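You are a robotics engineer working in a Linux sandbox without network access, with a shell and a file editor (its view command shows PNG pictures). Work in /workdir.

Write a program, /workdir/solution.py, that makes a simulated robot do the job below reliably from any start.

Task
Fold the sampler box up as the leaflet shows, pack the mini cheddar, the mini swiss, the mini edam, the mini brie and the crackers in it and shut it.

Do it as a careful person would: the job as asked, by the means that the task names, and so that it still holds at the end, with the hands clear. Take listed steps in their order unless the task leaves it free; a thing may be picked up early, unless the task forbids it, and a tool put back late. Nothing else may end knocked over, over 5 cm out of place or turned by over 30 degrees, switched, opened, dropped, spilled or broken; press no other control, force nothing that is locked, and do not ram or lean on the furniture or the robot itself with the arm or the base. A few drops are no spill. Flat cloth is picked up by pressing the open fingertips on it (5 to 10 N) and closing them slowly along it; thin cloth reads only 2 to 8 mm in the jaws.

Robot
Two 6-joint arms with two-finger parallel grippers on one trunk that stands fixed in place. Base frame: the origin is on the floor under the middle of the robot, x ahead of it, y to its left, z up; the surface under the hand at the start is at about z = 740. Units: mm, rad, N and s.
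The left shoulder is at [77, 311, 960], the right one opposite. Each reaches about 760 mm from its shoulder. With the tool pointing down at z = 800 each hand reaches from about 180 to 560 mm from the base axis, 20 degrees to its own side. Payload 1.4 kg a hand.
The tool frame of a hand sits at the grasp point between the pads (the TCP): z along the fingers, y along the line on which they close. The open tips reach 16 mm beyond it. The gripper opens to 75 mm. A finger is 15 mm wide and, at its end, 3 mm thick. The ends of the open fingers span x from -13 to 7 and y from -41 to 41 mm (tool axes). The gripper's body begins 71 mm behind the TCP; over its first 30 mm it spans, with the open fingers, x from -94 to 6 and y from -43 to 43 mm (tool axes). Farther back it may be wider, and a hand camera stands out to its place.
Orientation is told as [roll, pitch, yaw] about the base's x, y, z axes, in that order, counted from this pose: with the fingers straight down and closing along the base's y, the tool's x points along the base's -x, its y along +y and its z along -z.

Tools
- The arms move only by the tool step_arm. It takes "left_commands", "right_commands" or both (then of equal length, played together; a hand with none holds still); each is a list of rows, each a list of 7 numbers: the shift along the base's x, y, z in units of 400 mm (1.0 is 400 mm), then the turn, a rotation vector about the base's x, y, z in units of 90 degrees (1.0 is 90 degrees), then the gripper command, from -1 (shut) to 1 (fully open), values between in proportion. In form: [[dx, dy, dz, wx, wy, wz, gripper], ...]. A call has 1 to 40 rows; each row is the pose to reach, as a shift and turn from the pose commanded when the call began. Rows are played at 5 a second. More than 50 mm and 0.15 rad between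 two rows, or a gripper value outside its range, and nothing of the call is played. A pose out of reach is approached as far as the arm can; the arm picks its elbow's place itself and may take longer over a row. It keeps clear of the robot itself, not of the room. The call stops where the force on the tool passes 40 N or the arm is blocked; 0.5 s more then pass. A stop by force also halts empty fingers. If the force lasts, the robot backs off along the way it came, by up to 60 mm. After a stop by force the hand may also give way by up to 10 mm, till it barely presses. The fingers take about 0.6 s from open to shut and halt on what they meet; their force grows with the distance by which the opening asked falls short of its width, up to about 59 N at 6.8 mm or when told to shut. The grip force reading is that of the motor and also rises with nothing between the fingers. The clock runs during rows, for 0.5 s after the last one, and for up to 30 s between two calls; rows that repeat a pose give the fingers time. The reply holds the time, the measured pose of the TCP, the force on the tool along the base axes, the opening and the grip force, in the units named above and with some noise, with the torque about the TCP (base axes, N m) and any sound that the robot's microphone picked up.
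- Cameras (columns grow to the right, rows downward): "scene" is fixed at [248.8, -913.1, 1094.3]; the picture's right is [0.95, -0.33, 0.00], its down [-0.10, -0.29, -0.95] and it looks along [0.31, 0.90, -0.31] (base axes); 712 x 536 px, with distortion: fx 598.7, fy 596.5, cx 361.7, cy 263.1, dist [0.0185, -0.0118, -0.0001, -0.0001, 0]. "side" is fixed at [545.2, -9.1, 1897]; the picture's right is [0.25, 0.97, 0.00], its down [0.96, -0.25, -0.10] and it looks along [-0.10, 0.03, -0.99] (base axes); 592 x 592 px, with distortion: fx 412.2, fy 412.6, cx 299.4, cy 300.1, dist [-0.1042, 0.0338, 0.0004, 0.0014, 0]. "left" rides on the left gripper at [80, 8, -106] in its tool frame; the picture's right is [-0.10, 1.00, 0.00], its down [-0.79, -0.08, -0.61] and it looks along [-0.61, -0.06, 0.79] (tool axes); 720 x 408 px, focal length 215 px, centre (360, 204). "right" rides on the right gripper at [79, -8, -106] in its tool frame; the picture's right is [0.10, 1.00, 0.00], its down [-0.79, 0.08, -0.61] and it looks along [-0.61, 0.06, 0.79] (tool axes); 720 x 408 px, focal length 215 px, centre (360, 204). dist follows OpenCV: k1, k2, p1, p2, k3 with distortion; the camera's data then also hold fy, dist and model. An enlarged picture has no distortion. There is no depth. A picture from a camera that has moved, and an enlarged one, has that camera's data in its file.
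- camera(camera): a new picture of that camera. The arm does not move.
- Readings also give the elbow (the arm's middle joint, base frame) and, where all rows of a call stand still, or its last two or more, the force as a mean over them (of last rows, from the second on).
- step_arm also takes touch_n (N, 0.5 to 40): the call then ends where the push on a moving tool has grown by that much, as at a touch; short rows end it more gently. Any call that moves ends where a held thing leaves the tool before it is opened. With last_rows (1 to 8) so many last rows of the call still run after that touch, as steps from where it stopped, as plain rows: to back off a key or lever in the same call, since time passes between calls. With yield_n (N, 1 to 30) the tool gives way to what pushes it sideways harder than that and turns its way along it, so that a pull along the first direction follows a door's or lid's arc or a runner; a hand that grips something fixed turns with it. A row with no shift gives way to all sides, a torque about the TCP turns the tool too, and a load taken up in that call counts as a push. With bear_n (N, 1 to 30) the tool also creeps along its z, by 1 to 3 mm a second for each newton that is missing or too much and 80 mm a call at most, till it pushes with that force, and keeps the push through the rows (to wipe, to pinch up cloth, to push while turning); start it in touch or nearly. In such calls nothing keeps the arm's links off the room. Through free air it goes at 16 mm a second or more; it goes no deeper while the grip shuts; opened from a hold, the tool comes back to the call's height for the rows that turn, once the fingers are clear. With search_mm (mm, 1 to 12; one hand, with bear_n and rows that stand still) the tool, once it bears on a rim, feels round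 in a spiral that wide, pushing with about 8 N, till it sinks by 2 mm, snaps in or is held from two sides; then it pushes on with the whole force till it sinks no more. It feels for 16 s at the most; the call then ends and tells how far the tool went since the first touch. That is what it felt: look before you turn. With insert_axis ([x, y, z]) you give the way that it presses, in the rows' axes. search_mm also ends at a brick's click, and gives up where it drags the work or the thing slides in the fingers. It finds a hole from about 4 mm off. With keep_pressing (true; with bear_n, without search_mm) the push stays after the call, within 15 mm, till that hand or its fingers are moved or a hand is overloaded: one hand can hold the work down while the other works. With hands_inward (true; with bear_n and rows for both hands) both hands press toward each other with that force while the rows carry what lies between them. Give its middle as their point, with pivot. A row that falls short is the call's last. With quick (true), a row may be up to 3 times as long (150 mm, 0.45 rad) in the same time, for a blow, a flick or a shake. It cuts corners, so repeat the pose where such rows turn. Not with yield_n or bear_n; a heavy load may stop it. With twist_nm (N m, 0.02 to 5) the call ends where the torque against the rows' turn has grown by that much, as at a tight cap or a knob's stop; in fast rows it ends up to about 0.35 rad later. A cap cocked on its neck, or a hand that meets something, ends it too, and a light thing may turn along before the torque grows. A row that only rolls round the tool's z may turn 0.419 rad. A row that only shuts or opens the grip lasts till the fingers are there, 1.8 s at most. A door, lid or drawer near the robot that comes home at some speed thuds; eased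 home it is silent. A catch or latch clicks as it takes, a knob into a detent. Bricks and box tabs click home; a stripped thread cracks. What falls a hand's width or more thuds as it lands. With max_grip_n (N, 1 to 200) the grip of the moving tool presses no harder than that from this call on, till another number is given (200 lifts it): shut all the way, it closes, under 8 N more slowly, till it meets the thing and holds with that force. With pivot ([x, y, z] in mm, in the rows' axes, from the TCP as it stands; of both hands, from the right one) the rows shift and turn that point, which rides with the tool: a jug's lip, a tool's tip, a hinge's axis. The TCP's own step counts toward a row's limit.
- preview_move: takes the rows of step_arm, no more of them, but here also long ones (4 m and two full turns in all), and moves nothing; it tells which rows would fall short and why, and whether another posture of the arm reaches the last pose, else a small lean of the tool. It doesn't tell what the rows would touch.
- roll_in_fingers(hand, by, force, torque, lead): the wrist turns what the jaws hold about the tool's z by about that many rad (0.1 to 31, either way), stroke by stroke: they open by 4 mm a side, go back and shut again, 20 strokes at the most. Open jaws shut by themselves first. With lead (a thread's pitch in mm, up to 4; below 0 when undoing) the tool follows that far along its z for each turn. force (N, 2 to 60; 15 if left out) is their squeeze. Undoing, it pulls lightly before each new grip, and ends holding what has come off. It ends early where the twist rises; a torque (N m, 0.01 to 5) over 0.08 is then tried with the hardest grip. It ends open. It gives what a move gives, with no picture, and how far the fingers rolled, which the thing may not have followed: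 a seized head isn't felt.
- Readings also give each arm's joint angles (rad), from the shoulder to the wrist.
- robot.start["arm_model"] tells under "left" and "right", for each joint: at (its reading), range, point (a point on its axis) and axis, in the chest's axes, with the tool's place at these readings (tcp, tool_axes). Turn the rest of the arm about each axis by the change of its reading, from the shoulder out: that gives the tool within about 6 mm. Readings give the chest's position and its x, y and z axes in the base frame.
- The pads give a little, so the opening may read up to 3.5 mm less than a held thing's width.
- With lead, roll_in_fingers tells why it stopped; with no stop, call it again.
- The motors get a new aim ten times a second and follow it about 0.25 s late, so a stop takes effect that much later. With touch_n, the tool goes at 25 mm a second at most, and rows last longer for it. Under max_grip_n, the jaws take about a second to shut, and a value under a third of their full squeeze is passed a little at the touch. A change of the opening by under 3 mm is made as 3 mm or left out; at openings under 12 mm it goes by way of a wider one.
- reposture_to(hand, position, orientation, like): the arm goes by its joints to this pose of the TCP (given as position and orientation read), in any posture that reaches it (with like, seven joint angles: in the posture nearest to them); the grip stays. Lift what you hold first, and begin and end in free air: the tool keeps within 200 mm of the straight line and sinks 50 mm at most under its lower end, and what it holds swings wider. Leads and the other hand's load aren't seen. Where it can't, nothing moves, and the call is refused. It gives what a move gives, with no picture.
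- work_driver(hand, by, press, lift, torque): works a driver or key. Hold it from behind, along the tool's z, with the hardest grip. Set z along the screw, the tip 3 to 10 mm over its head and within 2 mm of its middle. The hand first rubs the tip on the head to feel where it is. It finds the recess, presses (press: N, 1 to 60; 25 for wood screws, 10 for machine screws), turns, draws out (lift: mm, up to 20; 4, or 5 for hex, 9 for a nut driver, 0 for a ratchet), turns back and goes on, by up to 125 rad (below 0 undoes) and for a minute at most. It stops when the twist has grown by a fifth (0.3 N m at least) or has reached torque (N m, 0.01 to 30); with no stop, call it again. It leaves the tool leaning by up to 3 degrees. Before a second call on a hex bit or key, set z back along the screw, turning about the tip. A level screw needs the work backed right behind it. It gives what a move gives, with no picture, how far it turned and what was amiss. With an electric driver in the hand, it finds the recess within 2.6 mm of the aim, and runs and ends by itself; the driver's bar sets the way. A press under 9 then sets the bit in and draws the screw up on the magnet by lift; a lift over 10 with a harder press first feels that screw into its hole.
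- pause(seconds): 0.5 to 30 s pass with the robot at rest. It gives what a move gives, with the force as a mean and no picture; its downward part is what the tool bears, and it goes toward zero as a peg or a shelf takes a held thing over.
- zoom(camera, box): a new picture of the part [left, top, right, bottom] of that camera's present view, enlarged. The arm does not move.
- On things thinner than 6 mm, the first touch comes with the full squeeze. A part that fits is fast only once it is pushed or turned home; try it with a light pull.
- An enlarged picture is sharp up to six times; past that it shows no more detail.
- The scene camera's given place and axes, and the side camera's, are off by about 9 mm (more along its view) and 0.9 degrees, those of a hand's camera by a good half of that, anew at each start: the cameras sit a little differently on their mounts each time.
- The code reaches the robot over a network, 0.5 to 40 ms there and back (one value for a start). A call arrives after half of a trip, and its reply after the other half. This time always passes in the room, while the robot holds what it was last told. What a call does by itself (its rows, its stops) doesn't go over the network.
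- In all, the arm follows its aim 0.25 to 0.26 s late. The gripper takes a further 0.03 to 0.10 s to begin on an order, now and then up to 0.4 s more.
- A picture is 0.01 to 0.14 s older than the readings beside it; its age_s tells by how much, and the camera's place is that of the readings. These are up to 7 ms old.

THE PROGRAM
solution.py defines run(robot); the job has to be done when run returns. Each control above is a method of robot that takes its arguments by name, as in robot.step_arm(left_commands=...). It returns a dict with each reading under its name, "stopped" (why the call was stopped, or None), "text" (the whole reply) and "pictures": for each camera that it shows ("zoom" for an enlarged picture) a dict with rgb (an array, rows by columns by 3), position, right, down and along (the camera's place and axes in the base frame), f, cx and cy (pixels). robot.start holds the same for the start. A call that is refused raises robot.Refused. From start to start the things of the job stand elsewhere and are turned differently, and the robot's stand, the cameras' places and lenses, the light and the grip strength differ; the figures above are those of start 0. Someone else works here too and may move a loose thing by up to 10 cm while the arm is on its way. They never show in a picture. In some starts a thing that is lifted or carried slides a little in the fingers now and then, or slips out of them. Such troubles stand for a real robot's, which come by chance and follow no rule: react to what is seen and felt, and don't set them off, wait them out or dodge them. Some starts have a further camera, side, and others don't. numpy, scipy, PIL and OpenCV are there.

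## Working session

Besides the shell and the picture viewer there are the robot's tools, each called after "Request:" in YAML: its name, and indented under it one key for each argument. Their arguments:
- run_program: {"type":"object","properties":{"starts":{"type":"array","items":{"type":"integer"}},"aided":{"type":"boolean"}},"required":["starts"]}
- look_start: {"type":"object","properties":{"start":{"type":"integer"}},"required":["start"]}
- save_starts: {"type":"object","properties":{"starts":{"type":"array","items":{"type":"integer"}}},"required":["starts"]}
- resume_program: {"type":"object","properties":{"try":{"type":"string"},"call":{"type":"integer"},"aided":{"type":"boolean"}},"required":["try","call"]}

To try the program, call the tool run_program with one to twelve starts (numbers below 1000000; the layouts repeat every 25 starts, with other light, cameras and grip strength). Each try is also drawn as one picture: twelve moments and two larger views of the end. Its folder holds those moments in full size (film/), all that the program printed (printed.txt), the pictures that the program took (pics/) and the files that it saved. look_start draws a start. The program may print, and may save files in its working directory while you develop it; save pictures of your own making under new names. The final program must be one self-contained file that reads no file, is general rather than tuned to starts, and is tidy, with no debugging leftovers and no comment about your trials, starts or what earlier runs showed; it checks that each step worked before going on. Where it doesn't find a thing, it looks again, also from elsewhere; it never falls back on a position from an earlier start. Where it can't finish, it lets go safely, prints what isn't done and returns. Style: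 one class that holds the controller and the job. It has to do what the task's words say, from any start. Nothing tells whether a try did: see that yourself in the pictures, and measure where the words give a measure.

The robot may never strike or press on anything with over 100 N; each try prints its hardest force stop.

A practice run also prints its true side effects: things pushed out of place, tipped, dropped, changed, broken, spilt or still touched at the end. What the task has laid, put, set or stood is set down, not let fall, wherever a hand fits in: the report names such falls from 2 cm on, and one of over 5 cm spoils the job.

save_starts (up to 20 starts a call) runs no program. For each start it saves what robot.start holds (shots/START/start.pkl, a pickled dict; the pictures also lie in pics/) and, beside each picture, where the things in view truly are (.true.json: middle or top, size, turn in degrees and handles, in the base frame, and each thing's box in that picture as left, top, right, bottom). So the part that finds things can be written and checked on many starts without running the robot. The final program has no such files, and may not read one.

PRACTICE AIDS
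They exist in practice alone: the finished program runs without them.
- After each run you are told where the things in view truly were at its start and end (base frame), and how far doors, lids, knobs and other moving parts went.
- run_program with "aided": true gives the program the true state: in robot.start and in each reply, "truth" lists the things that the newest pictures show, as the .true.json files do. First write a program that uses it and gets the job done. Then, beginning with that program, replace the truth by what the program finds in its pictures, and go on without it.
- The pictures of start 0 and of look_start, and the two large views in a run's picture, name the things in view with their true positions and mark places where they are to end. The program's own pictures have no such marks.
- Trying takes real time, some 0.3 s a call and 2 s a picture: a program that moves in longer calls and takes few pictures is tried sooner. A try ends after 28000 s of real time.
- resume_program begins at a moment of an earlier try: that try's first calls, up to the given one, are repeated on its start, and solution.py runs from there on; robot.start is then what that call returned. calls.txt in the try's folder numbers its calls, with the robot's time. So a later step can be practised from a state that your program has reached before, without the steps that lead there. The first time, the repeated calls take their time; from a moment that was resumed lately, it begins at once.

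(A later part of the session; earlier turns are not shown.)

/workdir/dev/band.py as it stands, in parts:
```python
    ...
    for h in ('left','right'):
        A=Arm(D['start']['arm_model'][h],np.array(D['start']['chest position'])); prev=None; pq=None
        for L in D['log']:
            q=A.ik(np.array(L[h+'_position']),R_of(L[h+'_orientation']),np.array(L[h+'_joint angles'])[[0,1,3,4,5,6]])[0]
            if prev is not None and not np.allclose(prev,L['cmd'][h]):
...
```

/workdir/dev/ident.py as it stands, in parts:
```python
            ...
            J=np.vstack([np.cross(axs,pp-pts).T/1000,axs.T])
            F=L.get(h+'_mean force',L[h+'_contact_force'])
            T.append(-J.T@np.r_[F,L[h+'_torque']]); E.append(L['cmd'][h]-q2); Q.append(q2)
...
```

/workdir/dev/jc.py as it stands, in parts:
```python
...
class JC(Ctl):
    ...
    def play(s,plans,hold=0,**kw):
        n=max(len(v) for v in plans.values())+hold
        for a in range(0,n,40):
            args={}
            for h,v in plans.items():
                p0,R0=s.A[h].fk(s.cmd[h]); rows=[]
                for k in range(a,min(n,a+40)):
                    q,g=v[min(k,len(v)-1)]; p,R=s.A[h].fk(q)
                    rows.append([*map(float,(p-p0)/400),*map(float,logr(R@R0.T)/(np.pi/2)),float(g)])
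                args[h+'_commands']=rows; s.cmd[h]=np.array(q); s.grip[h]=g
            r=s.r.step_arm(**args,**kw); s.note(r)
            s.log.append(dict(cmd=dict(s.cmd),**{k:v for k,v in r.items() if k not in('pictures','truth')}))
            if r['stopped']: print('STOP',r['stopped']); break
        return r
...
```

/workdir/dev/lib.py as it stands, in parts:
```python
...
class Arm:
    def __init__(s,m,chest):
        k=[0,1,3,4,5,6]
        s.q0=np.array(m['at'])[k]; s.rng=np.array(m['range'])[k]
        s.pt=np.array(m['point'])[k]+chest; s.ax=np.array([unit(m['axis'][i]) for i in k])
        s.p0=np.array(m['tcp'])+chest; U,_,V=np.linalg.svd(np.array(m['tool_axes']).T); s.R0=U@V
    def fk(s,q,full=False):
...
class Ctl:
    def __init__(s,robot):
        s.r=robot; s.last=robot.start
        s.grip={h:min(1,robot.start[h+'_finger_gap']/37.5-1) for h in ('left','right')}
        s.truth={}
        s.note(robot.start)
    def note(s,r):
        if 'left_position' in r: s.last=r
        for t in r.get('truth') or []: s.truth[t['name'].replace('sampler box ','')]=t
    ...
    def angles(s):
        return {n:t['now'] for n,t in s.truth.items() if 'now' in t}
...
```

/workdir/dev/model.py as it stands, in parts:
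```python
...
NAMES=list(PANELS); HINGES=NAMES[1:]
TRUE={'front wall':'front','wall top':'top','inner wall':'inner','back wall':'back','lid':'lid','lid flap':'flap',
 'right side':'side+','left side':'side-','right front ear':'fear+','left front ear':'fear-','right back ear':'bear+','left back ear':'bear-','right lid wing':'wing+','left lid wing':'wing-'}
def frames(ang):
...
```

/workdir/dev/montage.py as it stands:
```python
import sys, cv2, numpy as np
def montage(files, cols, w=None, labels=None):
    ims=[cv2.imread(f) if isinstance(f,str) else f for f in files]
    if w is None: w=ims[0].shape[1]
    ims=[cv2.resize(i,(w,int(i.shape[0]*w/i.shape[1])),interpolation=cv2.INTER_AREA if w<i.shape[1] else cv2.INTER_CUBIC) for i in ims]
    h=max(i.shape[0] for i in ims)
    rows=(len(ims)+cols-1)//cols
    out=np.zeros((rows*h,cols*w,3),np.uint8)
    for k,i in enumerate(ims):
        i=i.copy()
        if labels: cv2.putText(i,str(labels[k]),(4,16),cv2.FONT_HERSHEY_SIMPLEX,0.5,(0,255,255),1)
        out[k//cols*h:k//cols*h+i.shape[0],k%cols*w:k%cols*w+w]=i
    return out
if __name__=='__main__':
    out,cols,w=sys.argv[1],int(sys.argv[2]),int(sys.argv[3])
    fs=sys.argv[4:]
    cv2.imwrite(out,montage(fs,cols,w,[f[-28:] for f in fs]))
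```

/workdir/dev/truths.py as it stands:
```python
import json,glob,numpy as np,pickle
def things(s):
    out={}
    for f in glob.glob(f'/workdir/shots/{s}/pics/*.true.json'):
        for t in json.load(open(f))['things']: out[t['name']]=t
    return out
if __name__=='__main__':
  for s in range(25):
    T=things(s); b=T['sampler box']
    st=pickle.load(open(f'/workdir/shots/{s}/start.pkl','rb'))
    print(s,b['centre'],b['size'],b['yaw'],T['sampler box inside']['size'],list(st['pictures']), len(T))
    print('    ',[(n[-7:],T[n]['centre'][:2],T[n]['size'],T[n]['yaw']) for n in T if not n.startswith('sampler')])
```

```bash
cd /workdir; cat > dev/core.py <<'E'
from types import SimpleNamespace

import cv2
import numpy as np
from scipy.optimize import least_squares
from scipy.spatial.transform import Rotation

HANDS = ("left", "right")
OTHER = {"left": "right", "right": "left"}
TABLE = 740.0
CARD = 3.0
UP = np.array([0.0, 0.0, 1.0])
DOWN = np.diag([-1.0, 1.0, -1.0])
JOINTS = [0, 1, 3, 4, 5, 6]
rad = np.radians

# Joint servos: gain (N m / rad), dead band of friction, its growth with load, flex and play.
GAIN = np.array([80.0, 80.0, 80.0, 10.0, 10.0, 10.0])
BAND = rad([0.38, 0.48, 0.80, 0.62, 0.68, 0.75])
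BAND_PER_NM = rad([0.0, 0.10, 0.0, 0.4, 0.6, 0.0])
FLEX_PER_NM = rad([0.06, 0.05, 0.07, 0.6, 0.5, 0.5])
PLAY = rad([0.18, 0.07, 0.03, 0.08, 0.12, 0.11])


def mirrored(poly, sx, sy=1):
    points = [(sx * x, sy * y) for x, y in poly]
    return points if sx * sy > 0 else points[::-1]


def symmetric(half):
    return half + mirrored(half, -1)


def blank_panels():
    """The flat blank: name -> (parent, point on the crease, crease axis, outline).

    The origin is the middle of the floor; x runs across the blank and y toward the lid."""
    side = [(96.5, -98.2), (149.8, -98.2), (149.8, 98.2), (96.5, 98.2)]
    ear = [(99.7, 98.2), (147.7, 98.2), (147.7, 138.6), (137.5, 158.2), (99.7, 158.2)]
    wing = [(91.8, 161.2), (100.5, 162.8), (109.5, 168.3), (118.8, 178.5), (127.5, 191.5),
            (136.8, 210), (136.8, 322.5), (91.8, 341.2)]
    inner = [(35.3, -212.6), (39, -215.7), (68, -215.7), (71.7, -212.6), (90.5, -212.6), (93.7, -161.3)]
    panels = {
        "base": (None, (0, 0), (0, 0), symmetric([(96.5, -101.6), (96.5, 101.5)])),
        "front": ("base", (0, -101.6), (-1, 0), symmetric([(98, -154.7), (98, -101.6)])),
        "top": ("front", (0, -154.7), (-1, 0), symmetric([(93.7, -161.3), (94, -154.7)])),
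        "inner": ("top", (0, -161.3), (-1, 0), symmetric(inner)),
        "back": ("base", (0, 101.5), (1, 0), symmetric([(96.5, 101.5), (96.5, 154.4)])),
        "lid": ("back", (0, 154.4), (1, 0), symmetric([(92.5, 154.4), (92.5, 347.5)])),
        "flap": ("lid", (0, 347.5), (1, 0), symmetric([(87.3, 347.5), (75.2, 392)])),
    }
    for s, tag in ((1, "+"), (-1, "-")):
        panels["side" + tag] = ("base", (96.5 * s, 0), (0, -s), mirrored(side, s))
        panels["fear" + tag] = ("side" + tag, (0, -98.2), (-1, 0), mirrored(ear, s, -1))
        panels["bear" + tag] = ("side" + tag, (0, 98.2), (1, 0), mirrored(ear, s))
        panels["wing" + tag] = ("lid", (91.8 * s, 0), (0, -s), mirrored(wing, s))
    return {name: SimpleNamespace(parent=parent, point=np.array([*point, 0.0]), axis=np.array([*axis, 0.0]),
                                  outline=np.array(outline, np.float32))
            for name, (parent, point, axis, outline) in panels.items()}


PANELS = blank_panels()
CREASES = list(PANELS)[1:]


def unit(v):
    v = np.asarray(v, float)
    return v / np.maximum(np.linalg.norm(v, axis=-1, keepdims=True), 1e-12)


def turn(v):
    return Rotation.from_rotvec(v).as_matrix()


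def turn_of(R):
    return Rotation.from_matrix(R).as_rotvec()


def apply(R, v):
    return (R @ np.asarray(v, float)[..., None])[..., 0]


def nearest_rotation(M):
    u, _, vt = np.linalg.svd(M)
    return u @ vt


def angle_about(axis, a, b):
    return np.arctan2(np.sum(axis * np.cross(a, b), -1),
                      np.sum(a * b, -1) - np.sum(a * axis, -1) * np.sum(b * axis, -1))


def axes_from(z, x):
    z = unit(z)
    x = unit(x - z * np.sum(x * z, -1, keepdims=True))
    return np.stack([x, np.cross(z, x), z], -1)


def arm_from(model, chest):
    points = np.array(model["point"])[JOINTS] + chest
    axes = unit(np.array(model["axis"])[JOINTS])
    tcp, tool = np.array(model["tcp"]) + chest, nearest_rotation(np.array(model["tool_axes"]).T)
    wrist = points[4] + axes[4] * ((points[5] - points[4]) @ axes[4])
    return SimpleNamespace(at=np.array(model["at"])[JOINTS], range=np.array(model["range"])[JOINTS], points=points,
                           axes=axes, tcp=tcp, tool=tool, wrist=wrist, offset=np.zeros(6), band=np.ones(6))


def forward(arm, q):
    """Tool place and axes, joint points and joint axes for joint angles of shape (..., 6)."""
    q = np.asarray(q, float)
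    R, t = np.broadcast_to(np.eye(3), q.shape[:-1] + (3, 3)), np.zeros(q.shape[:-1] + (3,))
    steps = turn(((q - arm.at)[..., None] * arm.axes).reshape(-1, 3)).reshape(q.shape + (3, 3))
    points, axes = [], []
    for i in range(6):
        points.append(R @ arm.points[i] + t)
        axes.append(R @ arm.axes[i])
        R = R @ steps[..., i, :, :]
        t = points[-1] - R @ arm.points[i]
    return R @ arm.tcp + t, R @ arm.tool, np.stack(points, -2), np.stack(axes, -2)


def inverse(arm, p, R):
    """Elbow-up joint angles for poses (n, 3), (n, 3, 3), and how far (rad) each stays inside the limits."""
    normal, foot = arm.axes[1], arm.points[0]
    radial = np.cross(normal, UP)
    wrist = p + R @ (arm.tool.T @ (arm.wrist - arm.tcp))
    swing = angle_about(UP, radial, wrist - foot)
    back = turn(-swing[:, None] * UP)
    wrist, rest = apply(back, wrist - foot) + foot, back @ R @ arm.tool.T
    tilt_axis = unit(np.cross(normal, rest @ arm.axes[5])) * np.sign(np.cross(normal, arm.axes[5]) @ arm.axes[4])
    pitch = angle_about(normal, arm.axes[4], tilt_axis)
    rest = turn(-pitch[:, None] * normal) @ rest
    tilt = angle_about(arm.axes[4], arm.axes[5], rest @ arm.axes[5])
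    rest = turn(-tilt[:, None] * arm.axes[4]) @ rest
    roll = angle_about(arm.axes[5], arm.tool[:, 0], rest @ arm.tool[:, 0])

    def flat(v):
        return v @ radial - 1j * v[..., 2]

    upper, fore = flat(arm.points[2] - arm.points[1]), flat(arm.points[3] - arm.points[2])
    goal = flat(wrist - arm.points[1]) - flat(arm.wrist - arm.points[3]) * np.exp(1j * pitch)
    cosine = (abs(goal) ** 2 - abs(upper) ** 2 - abs(fore) ** 2) / (2 * abs(upper) * abs(fore))
    bend = np.arccos(np.clip(cosine, -1, 1))
    elbow = bend - np.angle(fore / upper)
    shoulder = np.angle(goal / (upper + fore * np.exp(1j * elbow)))
    change = np.stack([swing * arm.axes[0][2], shoulder, elbow, pitch - shoulder - elbow, tilt, roll], -1)
    middle = arm.range.mean(1)
    q = (arm.at + change - middle + np.pi) % (2 * np.pi) - np.pi + middle
    room = np.minimum(q - arm.range[:, 0], arm.range[:, 1] - q).min(-1)
    return q, np.minimum(room, np.where(cosine < 1, bend - 0.2, 0.8 - cosine))


def gravity_torque(arm, q):
    p, R, points, axes = forward(arm, q)
    masses = ((1, (points[..., 1, :] + points[..., 2, :]) / 2, 1.47),
              (2, (points[..., 2, :] + points[..., 3, :]) / 2, 0.98),
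              (3, (points[..., 3, :] + points[..., 4, :]) / 2, 0.47),
              (4, points[..., 5, :], 0.40), (5, p + R @ np.array([-35.0, 0, -90]), 0.70))
    lever = np.cross(UP, axes)
    return sum(-9.81e-3 * kg * np.sum(lever * (centre[..., None, :] - points), -1) * (np.arange(6) <= link)
               for link, centre, kg in masses)


def camera_of(picture):
    return nearest_rotation(np.array([picture[k] for k in ("right", "down", "along")]).T), np.array(picture["position"])


def project(picture, pose, points):
    d = (points - pose[1]) @ pose[0]
    x, y = d[..., 0] / np.maximum(d[..., 2], 1.0), d[..., 1] / np.maximum(d[..., 2], 1.0)
    if "dist" in picture:
        k1, k2, p1, p2, k3 = picture["dist"]
        r = np.minimum(x * x + y * y, 1.5)
        gain = 1 + r * (k1 + r * (k2 + r * k3))
        x, y = x * gain + 2 * p1 * x * y + p2 * (r + 2 * x * x), y * gain + p1 * (r + 2 * y * y) + 2 * p2 * x * y
    return np.stack([picture["cx"] + picture["f"] * x, picture["cy"] + picture.get("fy", picture["f"]) * y], -1)


def in_view(picture, pose, points, border=3):
    uv = project(picture, pose, points)
    height, width = picture["rgb"].shape[:2]
    return (((points - pose[1]) @ pose[0][:, 2] > 30) & (uv > border).all(-1)
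            & (uv[..., 0] < width - border) & (uv[..., 1] < height - border))


def sample(image, uv):
    uv = uv.astype(np.float32) - np.float32(0.5)
    return cv2.remap(image, uv[..., 0], uv[..., 1], cv2.INTER_LINEAR, borderMode=cv2.BORDER_REPLICATE)


def colour_masks(picture):
    """Pixels that have the colour of card, and pixels that have the colour of the table."""
    smooth = cv2.GaussianBlur(picture["rgb"].astype(np.float32), (0, 0), 1.0)
    red, green, blue = np.moveaxis(smooth, 2, 0)
    total = red + green + blue + 10
    card = ((red - green) / total > 0.03) & ((green - blue) / total > 0.015) & (total > 110) & (blue / total > 0.17)
    return card.astype(np.float32), ((green - red) / total > 0.05).astype(np.float32) * (green > blue)


def box_frame(place):
    return turn(UP * place[2]), np.array([place[0], place[1], TABLE])


def flat_outline(step=5.0):
    points, directions = [], []
    for panel in PANELS.values():
        for a, b in zip(panel.outline, np.roll(panel.outline, -1, 0)):
            along, count = unit(b - a), int(np.linalg.norm(b - a) // step)
            for i in range(count):
                p = a + (b - a) * (i + 0.5) / count
                outside = (float(p[0] + 6 * along[1]), float(p[1] - 6 * along[0]))
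                if all(cv2.pointPolygonTest(q.outline, outside, False) < 0 for q in PANELS.values()):
                    points.append([*p, CARD])
                    directions.append([*along, 0])
    return np.array(points), np.array(directions)


FLAT_POINTS, FLAT_DIRECTIONS = flat_outline()


def locate_blank(views, cell=5.0):
    """Coarse place (x, y, yaw) of the flat blank from (picture, pose) pairs, with the share that matches."""
    xs, ys = np.arange(-150, 1100, cell), np.arange(-800, 800, cell)
    ground = np.stack(np.broadcast_arrays(xs[:, None], ys[None], TABLE + CARD), -1)
    votes = np.zeros(ground.shape[:2], np.float32)
    for picture, pose in views:
        card, table = colour_masks(picture)
        votes += sample(card - table, project(picture, pose, ground)) * in_view(picture, pose, ground)
    votes = np.clip(votes, -1, 1)
    half, best = int(430 / cell), (-np.inf, None)
    padded = cv2.copyMakeBorder(votes, half, half, half, half, cv2.BORDER_CONSTANT, value=0)
    for yaw in rad(np.arange(0, 360, 2.0)):
        shape = np.zeros((2 * half + 1,) * 2, np.uint8)
        for panel in PANELS.values():
            corners = (panel.outline @ turn(UP * yaw)[:2, :2].T / cell + half)[:, ::-1]
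            cv2.fillPoly(shape, [np.round(corners * 16).astype(np.int32)], 1, shift=4)
        kernel = 2.0 * shape - cv2.dilate(shape, np.ones((13, 13), np.uint8))
        score = cv2.matchTemplate(padded, kernel.astype(np.float32), cv2.TM_CCORR) / np.abs(kernel).sum()
        i, j = np.unravel_index(score.argmax(), score.shape)
        best = max(best, (score[i, j], (xs[i], ys[j], yaw)), key=lambda b: b[0])
    return np.array(best[1]), best[0]


def fit_camera_to_blank(picture, pose, place, reach=45):
    """Camera pose from the flat blank's outline, with its information matrix; None if too little of it shows."""
    frame, origin = box_frame(place)
    points, directions = origin + FLAT_POINTS @ frame.T, FLAT_DIRECTIONS @ frame.T
    red = picture["rgb"][..., 0].astype(np.float32)
    card, table = colour_masks(picture)
    card = cv2.GaussianBlur(card, (0, 0), 1.0)
    R, t = pose
    for span in [s for s in (45, 35, 25, 16, 10, 6, 3, 2, 2) if s <= reach]:
        uv = project(picture, (R, t), points)
        normal = unit(project(picture, (R, t), points + directions / 2) - uv)[:, ::-1] * [-1, 1]
        step = 0.5 if span > 4 else 0.25
        offsets, k = np.arange(-span - 2, span + 2.01, step), int(0.75 / step)
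        lines = uv[:, None] + normal[:, None] * offsets[:, None]
        profile = sample(card * 120 if span > 4 else red, lines)
        drop = np.pad(profile[:, :-2 * k] - profile[:, 2 * k:], ((0, 0), (k, k)))
        score = drop * sample(table, lines + 6 * normal[:, None]) * (sample(card, lines - 3 * normal[:, None]) > 0.5)
        found, strength = peaks(score * np.exp(-0.5 * (offsets / span) ** 2), drop, offsets)
        good = (strength > 8) & in_view(picture, (R, t), points)
        if good.sum() < 40:
            return None
        targets, sigma = (uv + normal * found[:, None])[good], max(0.3, span / 5)

        def misfit(x):
            seen = project(picture, (turn(x[3:]) @ R, t + x[:3]), points[good])
            return np.sum((seen - targets) * normal[good], 1)

        for _ in range(4):
            r, J = linearise(misfit, [0.1] * 3 + [1e-4] * 3)
            weight = 1 / (sigma ** 2 + r ** 2)
            information = J.T @ (J * weight[:, None])
            x = -np.linalg.solve(information + np.diag([1 / 25] * 3 + [1e3] * 3), J.T @ (weight * r))
            R, t = turn(x[3:]) @ R, t + x[:3]
    return SimpleNamespace(R=R, t=t, information=information, count=good.sum()) if np.median(abs(r)) < 0.5 else None


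def peaks(score, value, offsets):
    """For each row, the offset with the best score, refined on value, and that score."""
    rows, j = np.arange(len(score)), np.clip(score.argmax(1), 1, len(offsets) - 2)
    before, here, after = value[rows, j - 1], value[rows, j], value[rows, j + 1]
    shift = 0.5 * (before - after) / np.minimum(before - 2 * here + after, -1e-6)
    return offsets[j] + (offsets[1] - offsets[0]) * np.clip(shift, -1, 1), score[rows, j]


def linearise(function, steps):
    value = function(np.zeros(len(steps)))
    return value, np.array([(function(e * h) - value) / h for e, h in zip(np.eye(len(steps)), steps)]).T


class Rig:
    def __init__(self, robot):
        self.robot = robot
        self.reply = robot.start
        chest = np.array(robot.start["chest position"])
        self.arms = {h: arm_from(robot.start["arm_model"][h], chest) for h in HANDS}
        self.command = {h: self.read_joints(h) for h in HANDS}
        self.opening = {h: robot.start[h + "_finger_gap"] for h in HANDS}
        self.mounts, self.fixed = {}, {}
        for name, picture in robot.start["pictures"].items():
            R, t = camera_of(picture)
            if name in HANDS:
                p, tool = self.read_pose(name)
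                self.mounts[name] = (tool.T @ R, tool.T @ (t - p))
            else:
                self.fixed[name] = (R, t)
        self.place = None
        self.angles = dict.fromkeys(CREASES, 0.0)

    # ---- readings

    def read_pose(self, h):
        return (np.array(self.reply[h + "_position"]),
                Rotation.from_euler("xyz", self.reply[h + "_orientation"]).as_matrix() @ DOWN)

    def read_joints(self, h):
        """Joint angles that give the read tool pose in the arm model."""
        arm, (p, R) = self.arms[h], self.read_pose(h)
        q = np.array(self.reply[h + "_joint angles"])[JOINTS]
        for _ in range(2):
            here, axes_here, points, axes = forward(arm, q)
            J = np.vstack([np.cross(axes, here - points).T, 200 * axes.T])
            q = q + np.linalg.solve(J.T @ J + 400 * np.eye(6), J.T @ np.r_[p - here, 200 * turn_of(R @ axes_here.T)])
        return q

    def give(self, h, q, lag):
        """What flex and play add to the read joint angles when the command leads them by lag."""
        return FLEX_PER_NM * gravity_torque(self.arms[h], q) - PLAY * np.tanh(2 * lag / BAND)

    def joints(self, h):
        q = self.read_joints(h)
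        return q + self.arms[h].offset + self.give(h, q, self.command[h] - q)

    def pose(self, h):
        return forward(self.arms[h], self.joints(h))[:2]

    def gap(self, h):
        return self.reply[h + "_finger_gap"]

    def force(self, h):
        return np.array(self.reply.get(h + "_mean force", self.reply[h + "_contact_force"]))

    # ---- motion

    def call(self, name, **arguments):
        reply = getattr(self.robot, name)(**arguments)
        if "left_position" in reply:
            self.reply = reply
        return reply

    def commands_for(self, h, path, pushes=None):
        """Joint commands that lead the true joints along path against friction, pushing with pushes (N)."""
        arm = self.arms[h]
        torque = gravity_torque(arm, path)
        bands = (BAND + BAND_PER_NM * np.abs(torque)) * arm.band
        extra = np.zeros_like(path)
        if pushes is not None:
            p, R, points, axes = forward(arm, path)
            levers = np.cross(axes, (p + 16 * R[:, :, 2])[:, None] - points)
            extra = np.sum(levers * pushes[:, None], -1) / 1000 / GAIN
        here = self.joints(h)
        lead = np.clip((self.command[h] - self.read_joints(h)) / bands[0], -1, 1)
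        commands = []
        for q, weight, band, push in zip(path, torque, bands, extra):
            moving = np.abs(q - here) > rad(0.08)
            lead = np.where(moving, np.sign(q - here), 0.7 * lead)
            here = np.where(moving, q, here)
            commands.append(q - arm.offset - FLEX_PER_NM * weight + lead * (band + PLAY) + push)
        return np.clip(commands, arm.range[:, 0] + 0.01, arm.range[:, 1] - 0.01)

    def play(self, plans, hold=0, **options):
        """Play {hand: (joint commands, openings)} in step; rows that are too long are split."""
        count = max(len(q) for q, _ in plans.values())
        table = {}
        for h, (q, gaps) in plans.items():
            rows = np.vstack([np.r_[self.command[h], self.opening[h]], np.c_[q, np.broadcast_to(gaps, len(q))]])
            table[h] = rows[np.minimum(np.arange(count + 1), len(q))]
        parts = np.ones(count)
        for h, rows in table.items():
            p, R = forward(self.arms[h], rows[:, :6])[:2]
            turns = np.linalg.norm(turn_of(R[1:] @ R[:-1].transpose(0, 2, 1)), axis=1)
            parts = np.maximum(parts, np.ceil(np.maximum(np.linalg.norm(np.diff(p, axis=0), axis=1) / 45, turns / 0.14)))
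        times = np.concatenate([i + np.arange(1, n + 1) / n for i, n in enumerate(parts)] + [np.full(hold, count)])
        for first in range(0, len(times), 40):
            arguments = {}
            for h, rows in table.items():
                chunk = np.array([np.interp(times[first:first + 40], np.arange(count + 1), c) for c in rows.T]).T
                (p0, R0), (p, R) = (forward(self.arms[h], q)[:2] for q in (self.command[h], chunk[:, :6]))
                arguments[h + "_commands"] = np.c_[(p - p0) / 400, turn_of(R @ R0.T) / (np.pi / 2),
                                                   np.clip(chunk[:, 6] / 37.5 - 1, -1, 1)].tolist()
                self.command[h], self.opening[h] = chunk[-1, :6], chunk[-1, 6]
            stopped = self.call("step_arm", **arguments, **options)["stopped"]
            if stopped:
                print("stopped:", stopped)
                for h in plans:
                    self.command[h] = self.read_joints(h)
                return False
        return True

    def joint_line(self, h, start, goal, step=32.0):
        p, R = forward(self.arms[h], np.linspace(start, goal, 9))[:2]
        span = max(np.linalg.norm(np.diff(p, axis=0), axis=1).max() / step,
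                   np.linalg.norm(turn_of(R[1:] @ R[:-1].transpose(0, 2, 1)), axis=1).max() / 0.125)
        return np.linspace(start, goal, int(8 * span) + 2)[1:]

    def swing(self, goals, gaps=None, hold=1):
        """Move hands straight in joint space to true joint angles."""
        gaps = {**self.opening, **(gaps or {})}
        return self.play({h: (self.commands_for(h, self.joint_line(h, self.joints(h), q)), gaps[h])
                          for h, q in goals.items()}, hold)

    def solve(self, h, p, R):
        q, room = inverse(self.arms[h], np.array([p], float), np.array([R]))
        return q[0] if room[0] > 0 else None

    # ---- pictures

    def camera_pose(self, name):
        if name not in HANDS:
            return self.fixed[name]
        (p, tool), (R, t) = self.pose(name), self.mounts[name]
        return tool @ R, p + tool @ t

    def look(self, name):
        return self.call("camera", camera=name)["pictures"][name], self.camera_pose(name)

    def look_close(self, name, points, margin=12):
        """An enlarged picture that frames the points."""
        whole, pose = self.robot.start["pictures"][name], self.camera_pose(name)
        size = np.array(whole["rgb"].shape[1::-1], float)
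        uv = project(whole, pose, np.asarray(points))
        low, high = np.clip(uv.min(0) - margin, 0, size), np.clip(uv.max(0) + margin, 0, size)
        half = size * np.clip(((high - low) / size).max(), 1 / 6, 1) / 2
        centre = np.clip((low + high) / 2, half, size - half)
        box = [int(v) for v in np.r_[centre - half, centre + half]]
        return self.call("zoom", camera=name, box=box)["pictures"]["zoom"], pose

    # ---- calibration

    def park(self, h):
        foot = self.arms[h].points[0]
        outward = unit([1.0, 0.8 * np.sign(foot[1]), 0.0])
        return self.solve(h, np.r_[(foot + 270 * outward)[:2], TABLE + 250], axes_from(-UP, -outward))

    def survey_postures(self, h, count=6):
        """Varied postures from which the hand's camera sees much of the blank."""
        rng, n = np.random.default_rng(0), 3000
        frame, origin = box_frame(self.place)
        outline = origin + FLAT_POINTS[::6] @ frame.T
        side = np.sign(self.arms[h].points[0][1])
        p = np.c_[rng.uniform(260, 500, n), side * rng.uniform(-40, 260, n), TABLE + rng.uniform(70, 170, n)]
        R = turn(np.c_[rng.uniform(-0.5, 0.5, (n, 2)), np.zeros(n)]) @ turn(rng.uniform(-3, 3, (n, 1)) * UP) @ DOWN
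        q, room = inverse(self.arms[h], p, R)
        mount, eye = self.mounts[h]
        local = (outline - (p + R @ eye)[:, None]) @ (R @ mount)
        x, y = local[..., 0] / local[..., 2], local[..., 1] / local[..., 2]
        seen = ((local[..., 2] > 0) & (abs(x) < 1.55) & (y > -0.85) & (y < np.where(abs(x) < 0.8, -0.05, 0.85))).mean(1)
        options = q[(room > 0.15) & ((p + R @ eye)[:, 2] > TABLE + 130) & (seen > 0.45)]
        chosen = [options.mean(0)]
        for _ in range(count):
            apart = np.linalg.norm((options[:, None] - np.array(chosen)) * [1.5, 1, 1, 1.3, 1.5, 0.6], axis=2).min(1)
            chosen.append(options[apart.argmax()])
        return sorted(chosen[1:], key=lambda q: q[5])

    def survey(self):
        """Find the blank, and from it the joints' offsets and the cameras' true places."""
        self.swing({h: self.park(h) for h in HANDS}, dict.fromkeys(HANDS, 75.0))
        self.place, match = locate_blank([self.look(name) for name in self.fixed])
        sightings = []
        for h in HANDS:
            for q in self.survey_postures(h):
                self.swing({h: q}, hold=2)
                fit = fit_camera_to_blank(*self.look(h), self.place)
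                if fit:
                    read = self.read_joints(h)
                    sightings.append((h, read + self.give(h, read, self.command[h] - read), fit))
            self.swing({h: self.park(h)})
        self.calibrate_arms(sightings)
        frame, origin = box_frame(self.place)
        for name in self.fixed:
            fit = fit_camera_to_blank(*self.look_close(name, origin + FLAT_POINTS @ frame.T), self.place)
            if fit:
                self.fixed[name] = (fit.R, fit.t)
        return match, len(sightings)

    def calibrate_arms(self, sightings):
        frame, origin = box_frame(self.place)
        scatter = np.diag([0.4 ** 2] * 3 + [rad(0.15) ** 2] * 3)
        roots = [np.linalg.cholesky(np.linalg.inv(scatter + 4 * np.linalg.inv(fit.information))).T
                 for _, _, fit in sightings]
        spread = np.r_[15, 15, rad(2), np.tile(np.r_[rad([0.6, 1.3, 1.0, 2, 1.5, 2.5]), 3, 3, 3, rad([0.35] * 3)], 2)]

        def unpack(x, h):
            own = x[3 + 12 * HANDS.index(h):][:12]
            return own[:6], (turn(own[9:]) @ self.mounts[h][0], self.mounts[h][1] + own[6:9])

        def misfit(scaled):
            x, out = scaled * spread, [scaled]
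            spin = turn(UP * x[2])
            for (h, q, fit), root in zip(sightings, roots):
                offset, (R, t) = unpack(x, h)
                p, tool = forward(self.arms[h], q + offset)[:2]
                seen = spin @ (fit.t - origin) + origin + np.r_[x[:2], 0]
                out.append(root @ np.r_[p + tool @ t - seen, turn_of(tool @ R @ (spin @ fit.R).T)])
            return np.concatenate(out)

        result = least_squares(misfit, np.zeros(len(spread)), loss="soft_l1", f_scale=2.0)
        x = result.x * spread
        self.place = self.place + x[:3]
        for h in HANDS:
            self.arms[h].offset, self.mounts[h] = unpack(x, h)
        return np.sqrt(np.mean(result.fun[len(spread):] ** 2))
E
cat > dev/t_core.py <<'E'
from core import *
from truths import things
import pickle,time
np.set_printoptions(precision=2,suppress=True,linewidth=200)
for s in range(25):
    st=pickle.load(open(f'/workdir/shots/{s}/start.pkl','rb')); r=Rig(SimpleNamespace(start=st)); T=things(s)['sampler box']
    if s<2:
      for h in HANDS:
        A=r.arms[h]; q=np.random.uniform(A.range[:,0]*.8,A.range[:,1]*.8,(2000,6)); q[:,1]=np.random.uniform(-.3,1,2000); q[:,2]=np.random.uniform(.6,2,2000); q[:,4]=np.random.uniform(.6,2.5,2000); p,R=forward(A,q)[:2]; q2,room=inverse(A,p,R)
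        print(np.percentile(np.abs(q2-q).max(1),[50,90,99]),np.percentile(np.linalg.norm(forward(A,q2)[0]-p,axis=1),[50,99]),r.park(h))
    t=time.time(); out=[]
    for cams in (['scene','side'],['scene']):
        pl,m=locate_blank([(st['pictures'][c],r.fixed[c]) for c in cams]); out.append((pl[:2]-T['centre'][:2],round((np.degrees(pl[2])-T['yaw']+180)%360-180),round(float(m),2)))
    r.place=pl; n=[len(r.survey_postures(h)) for h in HANDS]
    print(s,*out,round(time.time()-t,1))
E
cd dev; python3 t_core.py
```

```text
[0. 0. 0.] [0.02 0.04] [-0.67  0.16  1.61  1.37  1.57  0.  ]
[0. 0. 0.] [0.02 0.03] [-0.67  0.16  1.61  1.37  1.57  0.  ]
0 (array([-14., -14.]), 0, 0.76) (array([-29., -54.]), 4, 0.71) 0.6
[0. 0. 0.] [0.06 0.09] [-0.67  0.16  1.61  1.37  1.57  0.  ]
[0. 0. 0.] [0.02 0.04] [-0.67  0.16  1.61  1.37  1.57 -0.  ]
1 (array([-14.,  21.]), 1, 0.83) (array([-19.,  31.]), 1, 0.87) 0.6
2 (array([-10., -10.]), 1, 0.8) (array([-5., 25.]), -1, 0.83) 0.6
3 (array([-1., -3.]), 0, 0.94) (array([-1.,  2.]), 0, 0.93) 0.6
4 (array([13., -1.]), 1, 0.9) (array([18., -1.]), 1, 0.88) 0.7
5 (array([ 2., 21.]), -1, 0.85) (array([ 7., 31.]), -1, 0.9) 0.6
6 (array([-12.,   3.]), -2, 0.82) (array([-17.,   3.]), -2, 0.85) 0.6
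7 (array([-9.,  9.]), 0, 0.92) (array([-4., 14.]), 0, 0.95) 0.7
8 (array([-6., 24.]), 3, 0.71) (array([-21.,  39.]), -3, 0.68) 0.7
9 (array([10., 18.]), -1, 0.9) (array([15., 33.]), -1, 0.89) 0.7
10 (array([13., -1.]), -1, 0.95) (array([13., -6.]), -1, 0.94) 0.7
11 (array([-8., -1.]), 0, 0.92) (array([-13.,  -1.]), 0, 0.9) 0.7
12 (array([  6., -16.]), 1, 0.82) (array([ 21., -26.]), -1, 0.84) 0.7
13 (array([-2., 19.]), 0, 0.88) (array([ 3., 24.]), 0, 0.89) 0.7
14 (array([-12.,   8.]), -1, 0.86) (array([-17.,  33.]), -1, 0.83) 0.7
15 (array([  4., -14.]), 0, 0.75) (array([19., 16.]), 0, 0.4) 0.7
16 (array([23., 41.]), -1, 0.77) (array([28., 51.]), -1, 0.82) 0.6
17 (array([-8., -1.]), 0, 0.87) (array([-13., -16.]), 2, 0.82) 0.6
18 (array([ 8., -5.]), -2, 0.83) (array([ 43., -20.]), -2, 0.63) 0.6
19 (array([-6.,  4.]), -1, 0.84) (array([ 4., 39.]), 1, 0.83) 0.6
20 (array([-5.,  7.]), 0, 0.81) (array([ 5., 22.]), 0, 0.8) 0.7
21 (array([2., 8.]), -1, 0.94) (array([-3., 13.]), -1, 0.94) 0.7
22 (array([-7., 16.]), 0, 0.85) (array([-12.,  21.]), 0, 0.8) 0.6
23 (array([-7.,  4.]), 0, 0.92) (array([-12.,   4.]), 0, 0.9) 0.6
24 (array([-4., -5.]), 0, 0.91) (array([  1., -15.]), 0, 0.85) 0.6
```

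```bash
cd /workdir; python3 - <<'E'
s=open('dev/core.py').read()
s=s.replace('''            for q in self.survey_postures(h):
                self.swing({h: q}, hold=2)
                fit = fit_camera_to_blank(*self.look(h), self.place)
                if fit:
''','''            for q in self.survey_postures(h):
                self.swing({h: q}, hold=2)
                fit = self.sight_blank(*self.look(h))
                if fit:
''')
s=s.replace('''            fit = fit_camera_to_blank(*self.look_close(name, origin + FLAT_POINTS @ frame.T), self.place)
''','''            fit = self.sight_blank(*self.look_close(name, origin + FLAT_POINTS @ frame.T, margin=30))
''')
s=s.replace('''    def calibrate_arms(self, sightings):''','''    def sight_blank(self, picture, pose):
        """Where the camera must be for the flat blank to lie at its supposed place."""
        seen, _ = locate_blank([(picture, pose)], near=self.place)
        fit = fit_camera_to_blank(picture, pose, seen, reach=25)
        if fit:
            (frame, origin), (seen_frame, seen_origin) = box_frame(self.place), box_frame(seen)
            spin = frame @ seen_frame.T
            both = np.kron(np.eye(2), spin)
            fit.R, fit.t = spin @ fit.R, spin @ (fit.t - seen_origin) + origin
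            fit.information = both @ fit.information @ both.T
        return fit

    def calibrate_arms(self, sightings):''')
s=s.replace("def locate_blank(views, cell=5.0):","def locate_blank(views, near=None, cell=5.0):")
s=s.replace("    for yaw in rad(np.arange(0, 360, 2.0)):","    for yaw in rad(np.arange(0, 360, 2.0)) if near is None else near[2] + rad(np.arange(-12, 13, 2.0)):")
s=s.replace("spread = np.r_[15, 15, rad(2),","spread = np.r_[40, 40, rad(4),")
s=s.replace("        self.calibrate_arms(sightings)\n","        rms = self.calibrate_arms(sightings)\n").replace("return match, len(sightings)","return match, len(sightings), rms")
open('dev/core.py','w').write(s)
E
cat > dev/exp.py <<'E'
from core import *
import pickle,os,time
np.set_printoptions(precision=1,suppress=True,linewidth=200)
TRUE={'front wall':'front','wall top':'top','inner wall':'inner','back wall':'back','lid':'lid','lid flap':'flap',
 'right side':'side+','left side':'side-','right front ear':'fear+','left front ear':'fear-','right back ear':'bear+','left back ear':'bear-','right lid wing':'wing+','left lid wing':'wing-'}
class Exp(Rig):
    def __init__(s,robot,state=None):
        s.truth={}; s.calls=0
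        if state:
            s.__dict__.update(pickle.load(open(state,'rb'))); s.robot=robot
            st=robot.start; robot.start=s.start0
            if 'left_position' in st: s.reply=st
        else:
            super().__init__(robot); s.start0=robot.start
        s.note(robot.start if not state else st)
    def note(s,r):
        for t in r.get('truth') or []: s.truth[t['name'].replace('sampler box ','')]=t
    def call(s,name,**a):
        r=super().call(name,**a); s.note(r); s.calls+=1; return r
    def save(s,tag=''):
        pickle.dump({k:v for k,v in s.__dict__.items() if k!='robot'},open(f'state{s.calls}.pkl','wb')); print('SAVED',tag,s.calls,'t',s.reply['time_s'])
    def tang(s): return ' '.join(f"{TRUE[n]}={t['now']:.0f}" for n,t in s.truth.items() if 'now' in t and abs(t['now'])>.6)
    def tbox(s):
        T=s.truth['sampler box']; return f"box {T['centre']} {T['yaw']} tilt {T['tilt']}"
    def use_truth(s):
        T=s.truth['sampler box']; s.place=np.array([*T['centre'][:2],rad(T['yaw'])])
    def P(s,*p): F,o=box_frame(s.place); return o+F@np.array(p,float)
    def D(s,*d): return box_frame(s.place)[0]@np.array(d,float)
    def inb(s,p): F,o=box_frame(s.place); return F.T@(p-o)
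    def orient(s,h,tip,z,x,both=True):
        R=axes_from(s.D(*z),s.D(*x)); opts=np.array([R,R@np.diag([-1.,-1,1])][:1+both])
        q,room=inverse(s.arms[h],s.P(*tip)-16*opts[:,:,2],opts); k=room.argmax()
        print('orient',h,k,'room',np.degrees(room),np.degrees(q[k])); return opts[k],1-2*k
    def tip(s,h,off=(-1,0,16)):
        p,R=s.pose(h); return s.inb(p+R@np.array(off,float))
    def path(s,h,way,off,step):
        """way: (tip in box frame, R, gap or None, push in box frame or None)"""
        p,R=s.pose(h); g=s.opening[h]; f=np.zeros(3); out=[]
        o=lambda g_: np.array(off(g_) if callable(off) else off,float)
        t=p+R@o(g)
        for w in way:
            w=list(w)+[None]*(4-len(w)); t1=s.P(*w[0]); R1=R if w[1] is None else w[1]; g1=g if w[2] is None else w[2]; f1=np.zeros(3) if w[3] is None else s.D(*w[3])
            dv=turn_of(R1@R.T); n=int(max(1,np.ceil(np.linalg.norm(t1-t)/step),np.ceil(np.linalg.norm(dv)/.1)))
            for k in np.arange(1,n+1)/n:
                Rk=turn(dv*k)@R; gk=g+(g1-g)*k; out.append((t+(t1-t)*k-Rk@o(gk),Rk,gk,f+(f1-f)*k))
            t,R,g,f=t1,R1,g1,f1
        P,R,G,F=map(np.array,zip(*out)); q,room=inverse(s.arms[h],P,R)
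        if room.min()<0: print('UNREACHABLE',h,room.min(),np.degrees(q[room.argmin()]))
        return s.commands_for(h,q,F),G
    def glide(s,h,way,off=(-1,0,16),step=12,hold=1,**kw):
        return s.play({h:s.path(h,way,off,step)},hold,**kw)
    def over(s,h,tip,R,gap=None,off=(-1,0,16),z=110):
        t=s.tip(h)
        if t[2]<z-15: s.glide(h,[((t[0],t[1],z),)],step=25,hold=0)
        o=np.array(off(gap) if callable(off) else off,float)
        s.swing({h:s.solve(h,s.P(tip[0],tip[1],max(z,tip[2]))-R@o,R)},{h:s.opening[h] if gap is None else gap},hold=0)
        s.glide(h,[(tip,R)],off,step=20)
    def snap(s,cam,c,r):
        return s.look_close(cam,[s.P(*(np.array(c)+d)) for d in r*np.vstack([np.eye(3),-np.eye(3)])*[1,1,.6]],0)
    def rep(s,tag,h,off=(-1,0,16)):
        print(tag,'tip',s.tip(h,off(s.gap(h)) if callable(off) else off),'F',box_frame(s.place)[0].T@s.force(h),s.tang(),s.tbox())
E
cat > solution.py <<'E'
import sys
sys.path.insert(0,'/workdir/dev')
from exp import *
def run(robot):
    c=Exp(robot); print(c.survey()); print(c.place[:2],np.degrees(c.place[2]),c.tbox())
    for h in HANDS: print(np.degrees(c.arms[h].offset),c.mounts[h][1])
    c.save('survey')
    Rr,_=c.orient('right',(-30,50,3),(0,-.3,-1),(1,1,0))
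    c.over('right',(-30,50,12),Rr,0); c.rep('hold','right')
    c.glide('right',[((-30,50,3),None,None,(0,0,-12))],step=4); c.rep('hold','right')
    Rl,k=c.orient('left',(158,-20,0),(-.27,0,-1),(0,-1,0))
    sg=np.sign(Rl[:,1]@c.D(1,0,0)); off=lambda g:(-1,sg*g/2,16)
    c.over('left',(157,-20,10),Rl,40,off); c.rep('above','left',off)
    c.save('above')
    for w in [((157,-20,0),(0,0,-1)),((150,-20,.3),(-1,0,0)),((150,-20,.3),(-4,0,0)),((150,-20,3),(-4,0,0)),((149.5,-20,7),(-4,0,0)),((148,-20,14),(-3,0,0)),((142,-20,28),(-2,0,-1)),((130,-20,40),(-2,0,-1))]:
        c.glide('left',[(w[0],Rl,None,w[1])],off,step=3); c.snap('scene',(140,-20,15),45); c.rep(str(w),'left',off)
E
```

```text
(no output)
```

Request:
run_program:
  starts: [11]
  aided: true

```text
start 11: the program ran to its end; ended at 138 s after 52 calls; force stops 0; side effects: sampler is still touched; picture: runs/010_start11/film.png
truly, at the start (base frame, mm): sampler box middle [418.0, 6.0, 741.0], turned -168.0 degrees; mini cheddar middle [612.0, 175.0, 751.0], turned -37.0 degrees; sampler box inside top [418.0, 4.0, 743.0], turned -168.0 degrees; mini swiss middle [495.0, -439.0, 751.0], turned -144.0 degrees; mini edam middle [639.0, 376.0, 751.0], turned 49.0 degrees; mini brie middle [384.0, 341.0, 751.0], turned 163.0 degrees; crackers middle [702.0, -331.0, 751.0], turned 104.0 degrees; sampler box right front ear middle [270.0, 104.0, 741.0], turned to -0.0 degrees (shut 90.0, open 0.0); sampler box wall top middle [384.0, 160.0, 741.0], turned to -0.0 degrees (shut 90.0, open 0.0); sampler box front wall middle [390.0, 131.0, 741.0], turned to -0.0 degrees (shut 90.0, open 0.0); sampler box inner wall middle [378.0, 189.0, 741.0], turned to 0.0 degrees (shut 90.0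, open 0.0); sampler box right side middle [298.0, -21.0, 741.0], turned to 0.0 degrees (shut 90.0, open 0.0); sampler box left front ear middle [511.0, 157.0, 741.0], turned to -0.0 degrees (shut 90.0, open 0.0); sampler box left side middle [538.0, 32.0, 741.0], turned to 0.0 degrees (shut 90.0, open 0.0); sampler box right lid wing middle [362.0, -268.0, 741.0], turned to 0.0 degrees (shut 90.0, open 0.0); sampler box right back ear middle [325.0, -145.0, 741.0], turned to 0.0 degrees (shut 90.0, open 0.0)
truly, at the end (base frame, mm): sampler box middle [418.0, 6.0, 741.0], turned -168.0 degrees; mini cheddar middle [612.0, 175.0, 751.0], turned -37.0 degrees; sampler box inside top [418.0, 4.0, 743.0], turned -168.0 degrees; mini swiss middle [495.0, -439.0, 751.0], turned -144.0 degrees; mini edam middle [639.0, 376.0, 751.0], turned 49.0 degrees; mini brie middle [384.0, 341.0, 751.0], turned 163.0 degrees; crackers middle [702.0, -331.0, 751.0], turned 104.0 degrees; sampler box back wall middle [446.0, -120.0, 741.0], turned to 0.0 degrees (shut 90.0, open 0.0); sampler box front wall middle [390.0, 131.0, 741.0], turned to -0.0 degrees (shut 90.0, open 0.0); sampler box wall top middle [384.0, 160.0, 741.0], turned to -0.0 degrees (shut 90.0, open 0.0); sampler box left side middle [538.0, 32.0, 741.0], turned to 0.0 degrees (shut 90.0, open 0.0); sampler box left back ear middle [566.0, -93.0, 741.0], turned to 0.0 degrees (shut 90.0, open 0.0); sampler box right front ear middle [271.0, 104.0, 742.0], turned to -0.0 degrees (shut 90.0, open 0.0); sampler box inner wall middle [378.0, 189.0, 741.0], turned to 0.0 degrees (shut 90.0, open 0.0); sampler box right side middle [298.0, -21.0, 741.0], turned to 0.0 degrees (shut 90.0, open 0.0); sampler box right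 back ear middle [325.0, -145.0, 741.0], turned to 0.0 degrees (shut 90.0, open 0.0)
truly, parts that move: sampler box right front ear turns from 90 (shut) to 0 (open) degrees: -0 at the start, -0 to -0 on the way, -0 at the end; sampler box wall top turns from 90 (shut) to 0 (open) degrees: -0 at the start, -0 to -0 on the way, -0 at the end; sampler box front wall turns from 90 (shut) to 0 (open) degrees: -0 at the start, -0 to -0 on the way, -0 at the end; sampler box inner wall turns from 90 (shut) to 0 (open) degrees: 0 at the start, 0 to 0 on the way, 0 at the end; sampler box right side turns from 90 (shut) to 0 (open) degrees: 0 at the start, 0 to 0 on the way, 0 at the end; sampler box left front ear turns from 90 (shut) to 0 (open) degrees: -0 at the start, -0 to -0 on the way, -0 at the end; sampler box left side turns from 90 (shut) to 0 (open) degrees: 0 at the start, 0 to 0 on the way, 0 at the end; sampler box right lid wing turns from 90 (shut) to 0 (open) degrees: 0 at the start, 0 to 0 on the way, 0 at the end
(np.float64(0.9296819946606678), 12, np.float64(1.1562488653933654))
[416.   16.2] 194.22804167228574 box [418.0, 6.0, 741.0] -168.0 tilt 0
[-1.7 -0.2  0.1  2.   0.9  2.4] [  82.3    4.  -104.8]
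[ 2.1 -0.6 -0.5 -1.8  1.2 -0.6] [  71.8   -7.  -105.7]
SAVED survey 31 t 59.5
orient right 0 room [ 31.  -30.5] [ 31.   64.5  56.2  54.3  74.  -26.3]
hold tip [-28.  51.   9.] F [-0.1 -0.5  1.2]  box [418.0, 6.0, 741.0] -168.0 tilt 0
hold tip [-27.6  49.6   2.6] F [ 2.6  0.7 14.9]  box [418.0, 6.0, 741.0] -168.0 tilt 0
orient left 0 room [ 55.3 -48.4] [ 65.5  42.4 102.1  32.7 104.9 -10.6]
above tip [ 80.1 -77.6  32.1] F [ 0.4 -0.2  0.4]  box [418.0, 6.0, 741.0] -168.0 tilt 0
SAVED above 36 t 74.5
((157, -20, 0), (0, 0, -1)) tip [ 75.6 -67.4  21.9] F [-0.6 -1.   1.1]  box [418.0, 6.0, 741.0] -168.0 tilt 0
((150, -20, 0.3), (-1, 0, 0)) tip [ 65.8 -68.9  18.5] F [-0.5  0.9  0.6]  box [418.0, 6.0, 741.0] -168.0 tilt 0
((150, -20, 0.3), (-4, 0, 0)) tip [ 54.  -73.6  10.7] F [-2.3  2.8  0. ]  box [418.0, 6.0, 741.0] -168.0 tilt 0
((150, -20, 3), (-4, 0, 0)) tip [ 58.7 -73.   12.9] F [-1.   1.3 -1.5]  box [418.0, 6.0, 741.0] -168.0 tilt 0
((149.5, -20, 7), (-4, 0, 0)) tip [ 53.9 -74.3  17.4] F [-0.9  1.9 -0.3]  box [418.0, 6.0, 741.0] -168.0 tilt 0
((148, -20, 14), (-3, 0, 0)) tip [ 61.  -74.1  22.2] F [-1.7  2.4 -0.2]  box [418.0, 6.0, 741.0] -168.0 tilt 0
((142, -20, 28), (-2, 0, -1)) tip [ 54.7 -73.7  40.5] F [-1.2  0.8 -0.6]  box [418.0, 6.0, 741.0] -168.0 tilt 0
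((130, -20, 40), (-2, 0, -1)) tip [ 44.1 -73.6  48.6] F [-0.9  3.2 -0.5]  box [418.0, 6.0, 741.0] -168.0 tilt 0
```

```bash
cd /workdir/runs/010_start11; sed -n 30,40p calls.txt; ls film; python3 ../../dev/montage.py ../../dev/m.png 3 600 $(ls film/* | sed -n '6,8p'); python3 - <<'E'
import pickle,sys
sys.path.insert(0,'/workdir/dev')
s=pickle.load(open('state36.pkl','rb')); print(s['reply']['text'][:1500]); import numpy as np; print(np.degrees(s['command']['left']))
E
```

```text
30 60.0 s zoom
31 60.1 s zoom
32 64.9 s step_arm
33 66.7 s step_arm
34 67.8 s step_arm
35 71.8 s step_arm
36 74.5 s step_arm
37 82.4 s step_arm
38 82.4 s zoom
39 89.8 s step_arm
40 89.8 s zoom
00_0s.png
01_10s.png
02_24s.png
03_32s.png
04_44s.png
05_60s.png
06_72s.png
07_90s.png
08_106s.png
09_115s.png
10_131s.png
11_138s.png
time_s: 74.5
left_position: [333.2, 63.0, 793.0]
left_orientation: [0.222, -0.033, -1.07]
left_contact_force: [-0.4, 0.1, 0.4]
left_torque: [-0.01, 0.04, 0.04]
left_finger_gap: 40.0
left_finger_force: 0.1
left_joint angles: [0.838, 0.627, 0.0, 1.791, 0.642, 1.778, -0.237]
left_elbow: [177.0, 169.9, 1174.0]
right_position: [456.4, -45.6, 758.4]
right_orientation: [0.258, -0.155, 0.941]
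right_contact_force: [-2.4, -0.4, 13.8]
right_torque: [-0.06, 0.03, 0.0]
right_finger_gap: 0.0
right_finger_force: 41.7
right_joint angles: [0.506, 1.145, 0.0, 0.951, 1.016, 1.272, -0.45]
right_elbow: [288.1, -174.0, 1069.0]
left joints allow a turn about the tool's z of: [1.745, -2.443]
chest position: [-0.1, -0.1, 959.9]
chest axes: [[1.0, 0.0, 0.0002], [0.0, 1.0, 0.0], [-0.0002, 0.0, 1.0]]
[ 64.85715249  41.99429024 101.16601364  31.98179143 104.76959842
 -16.8368277 ]
```

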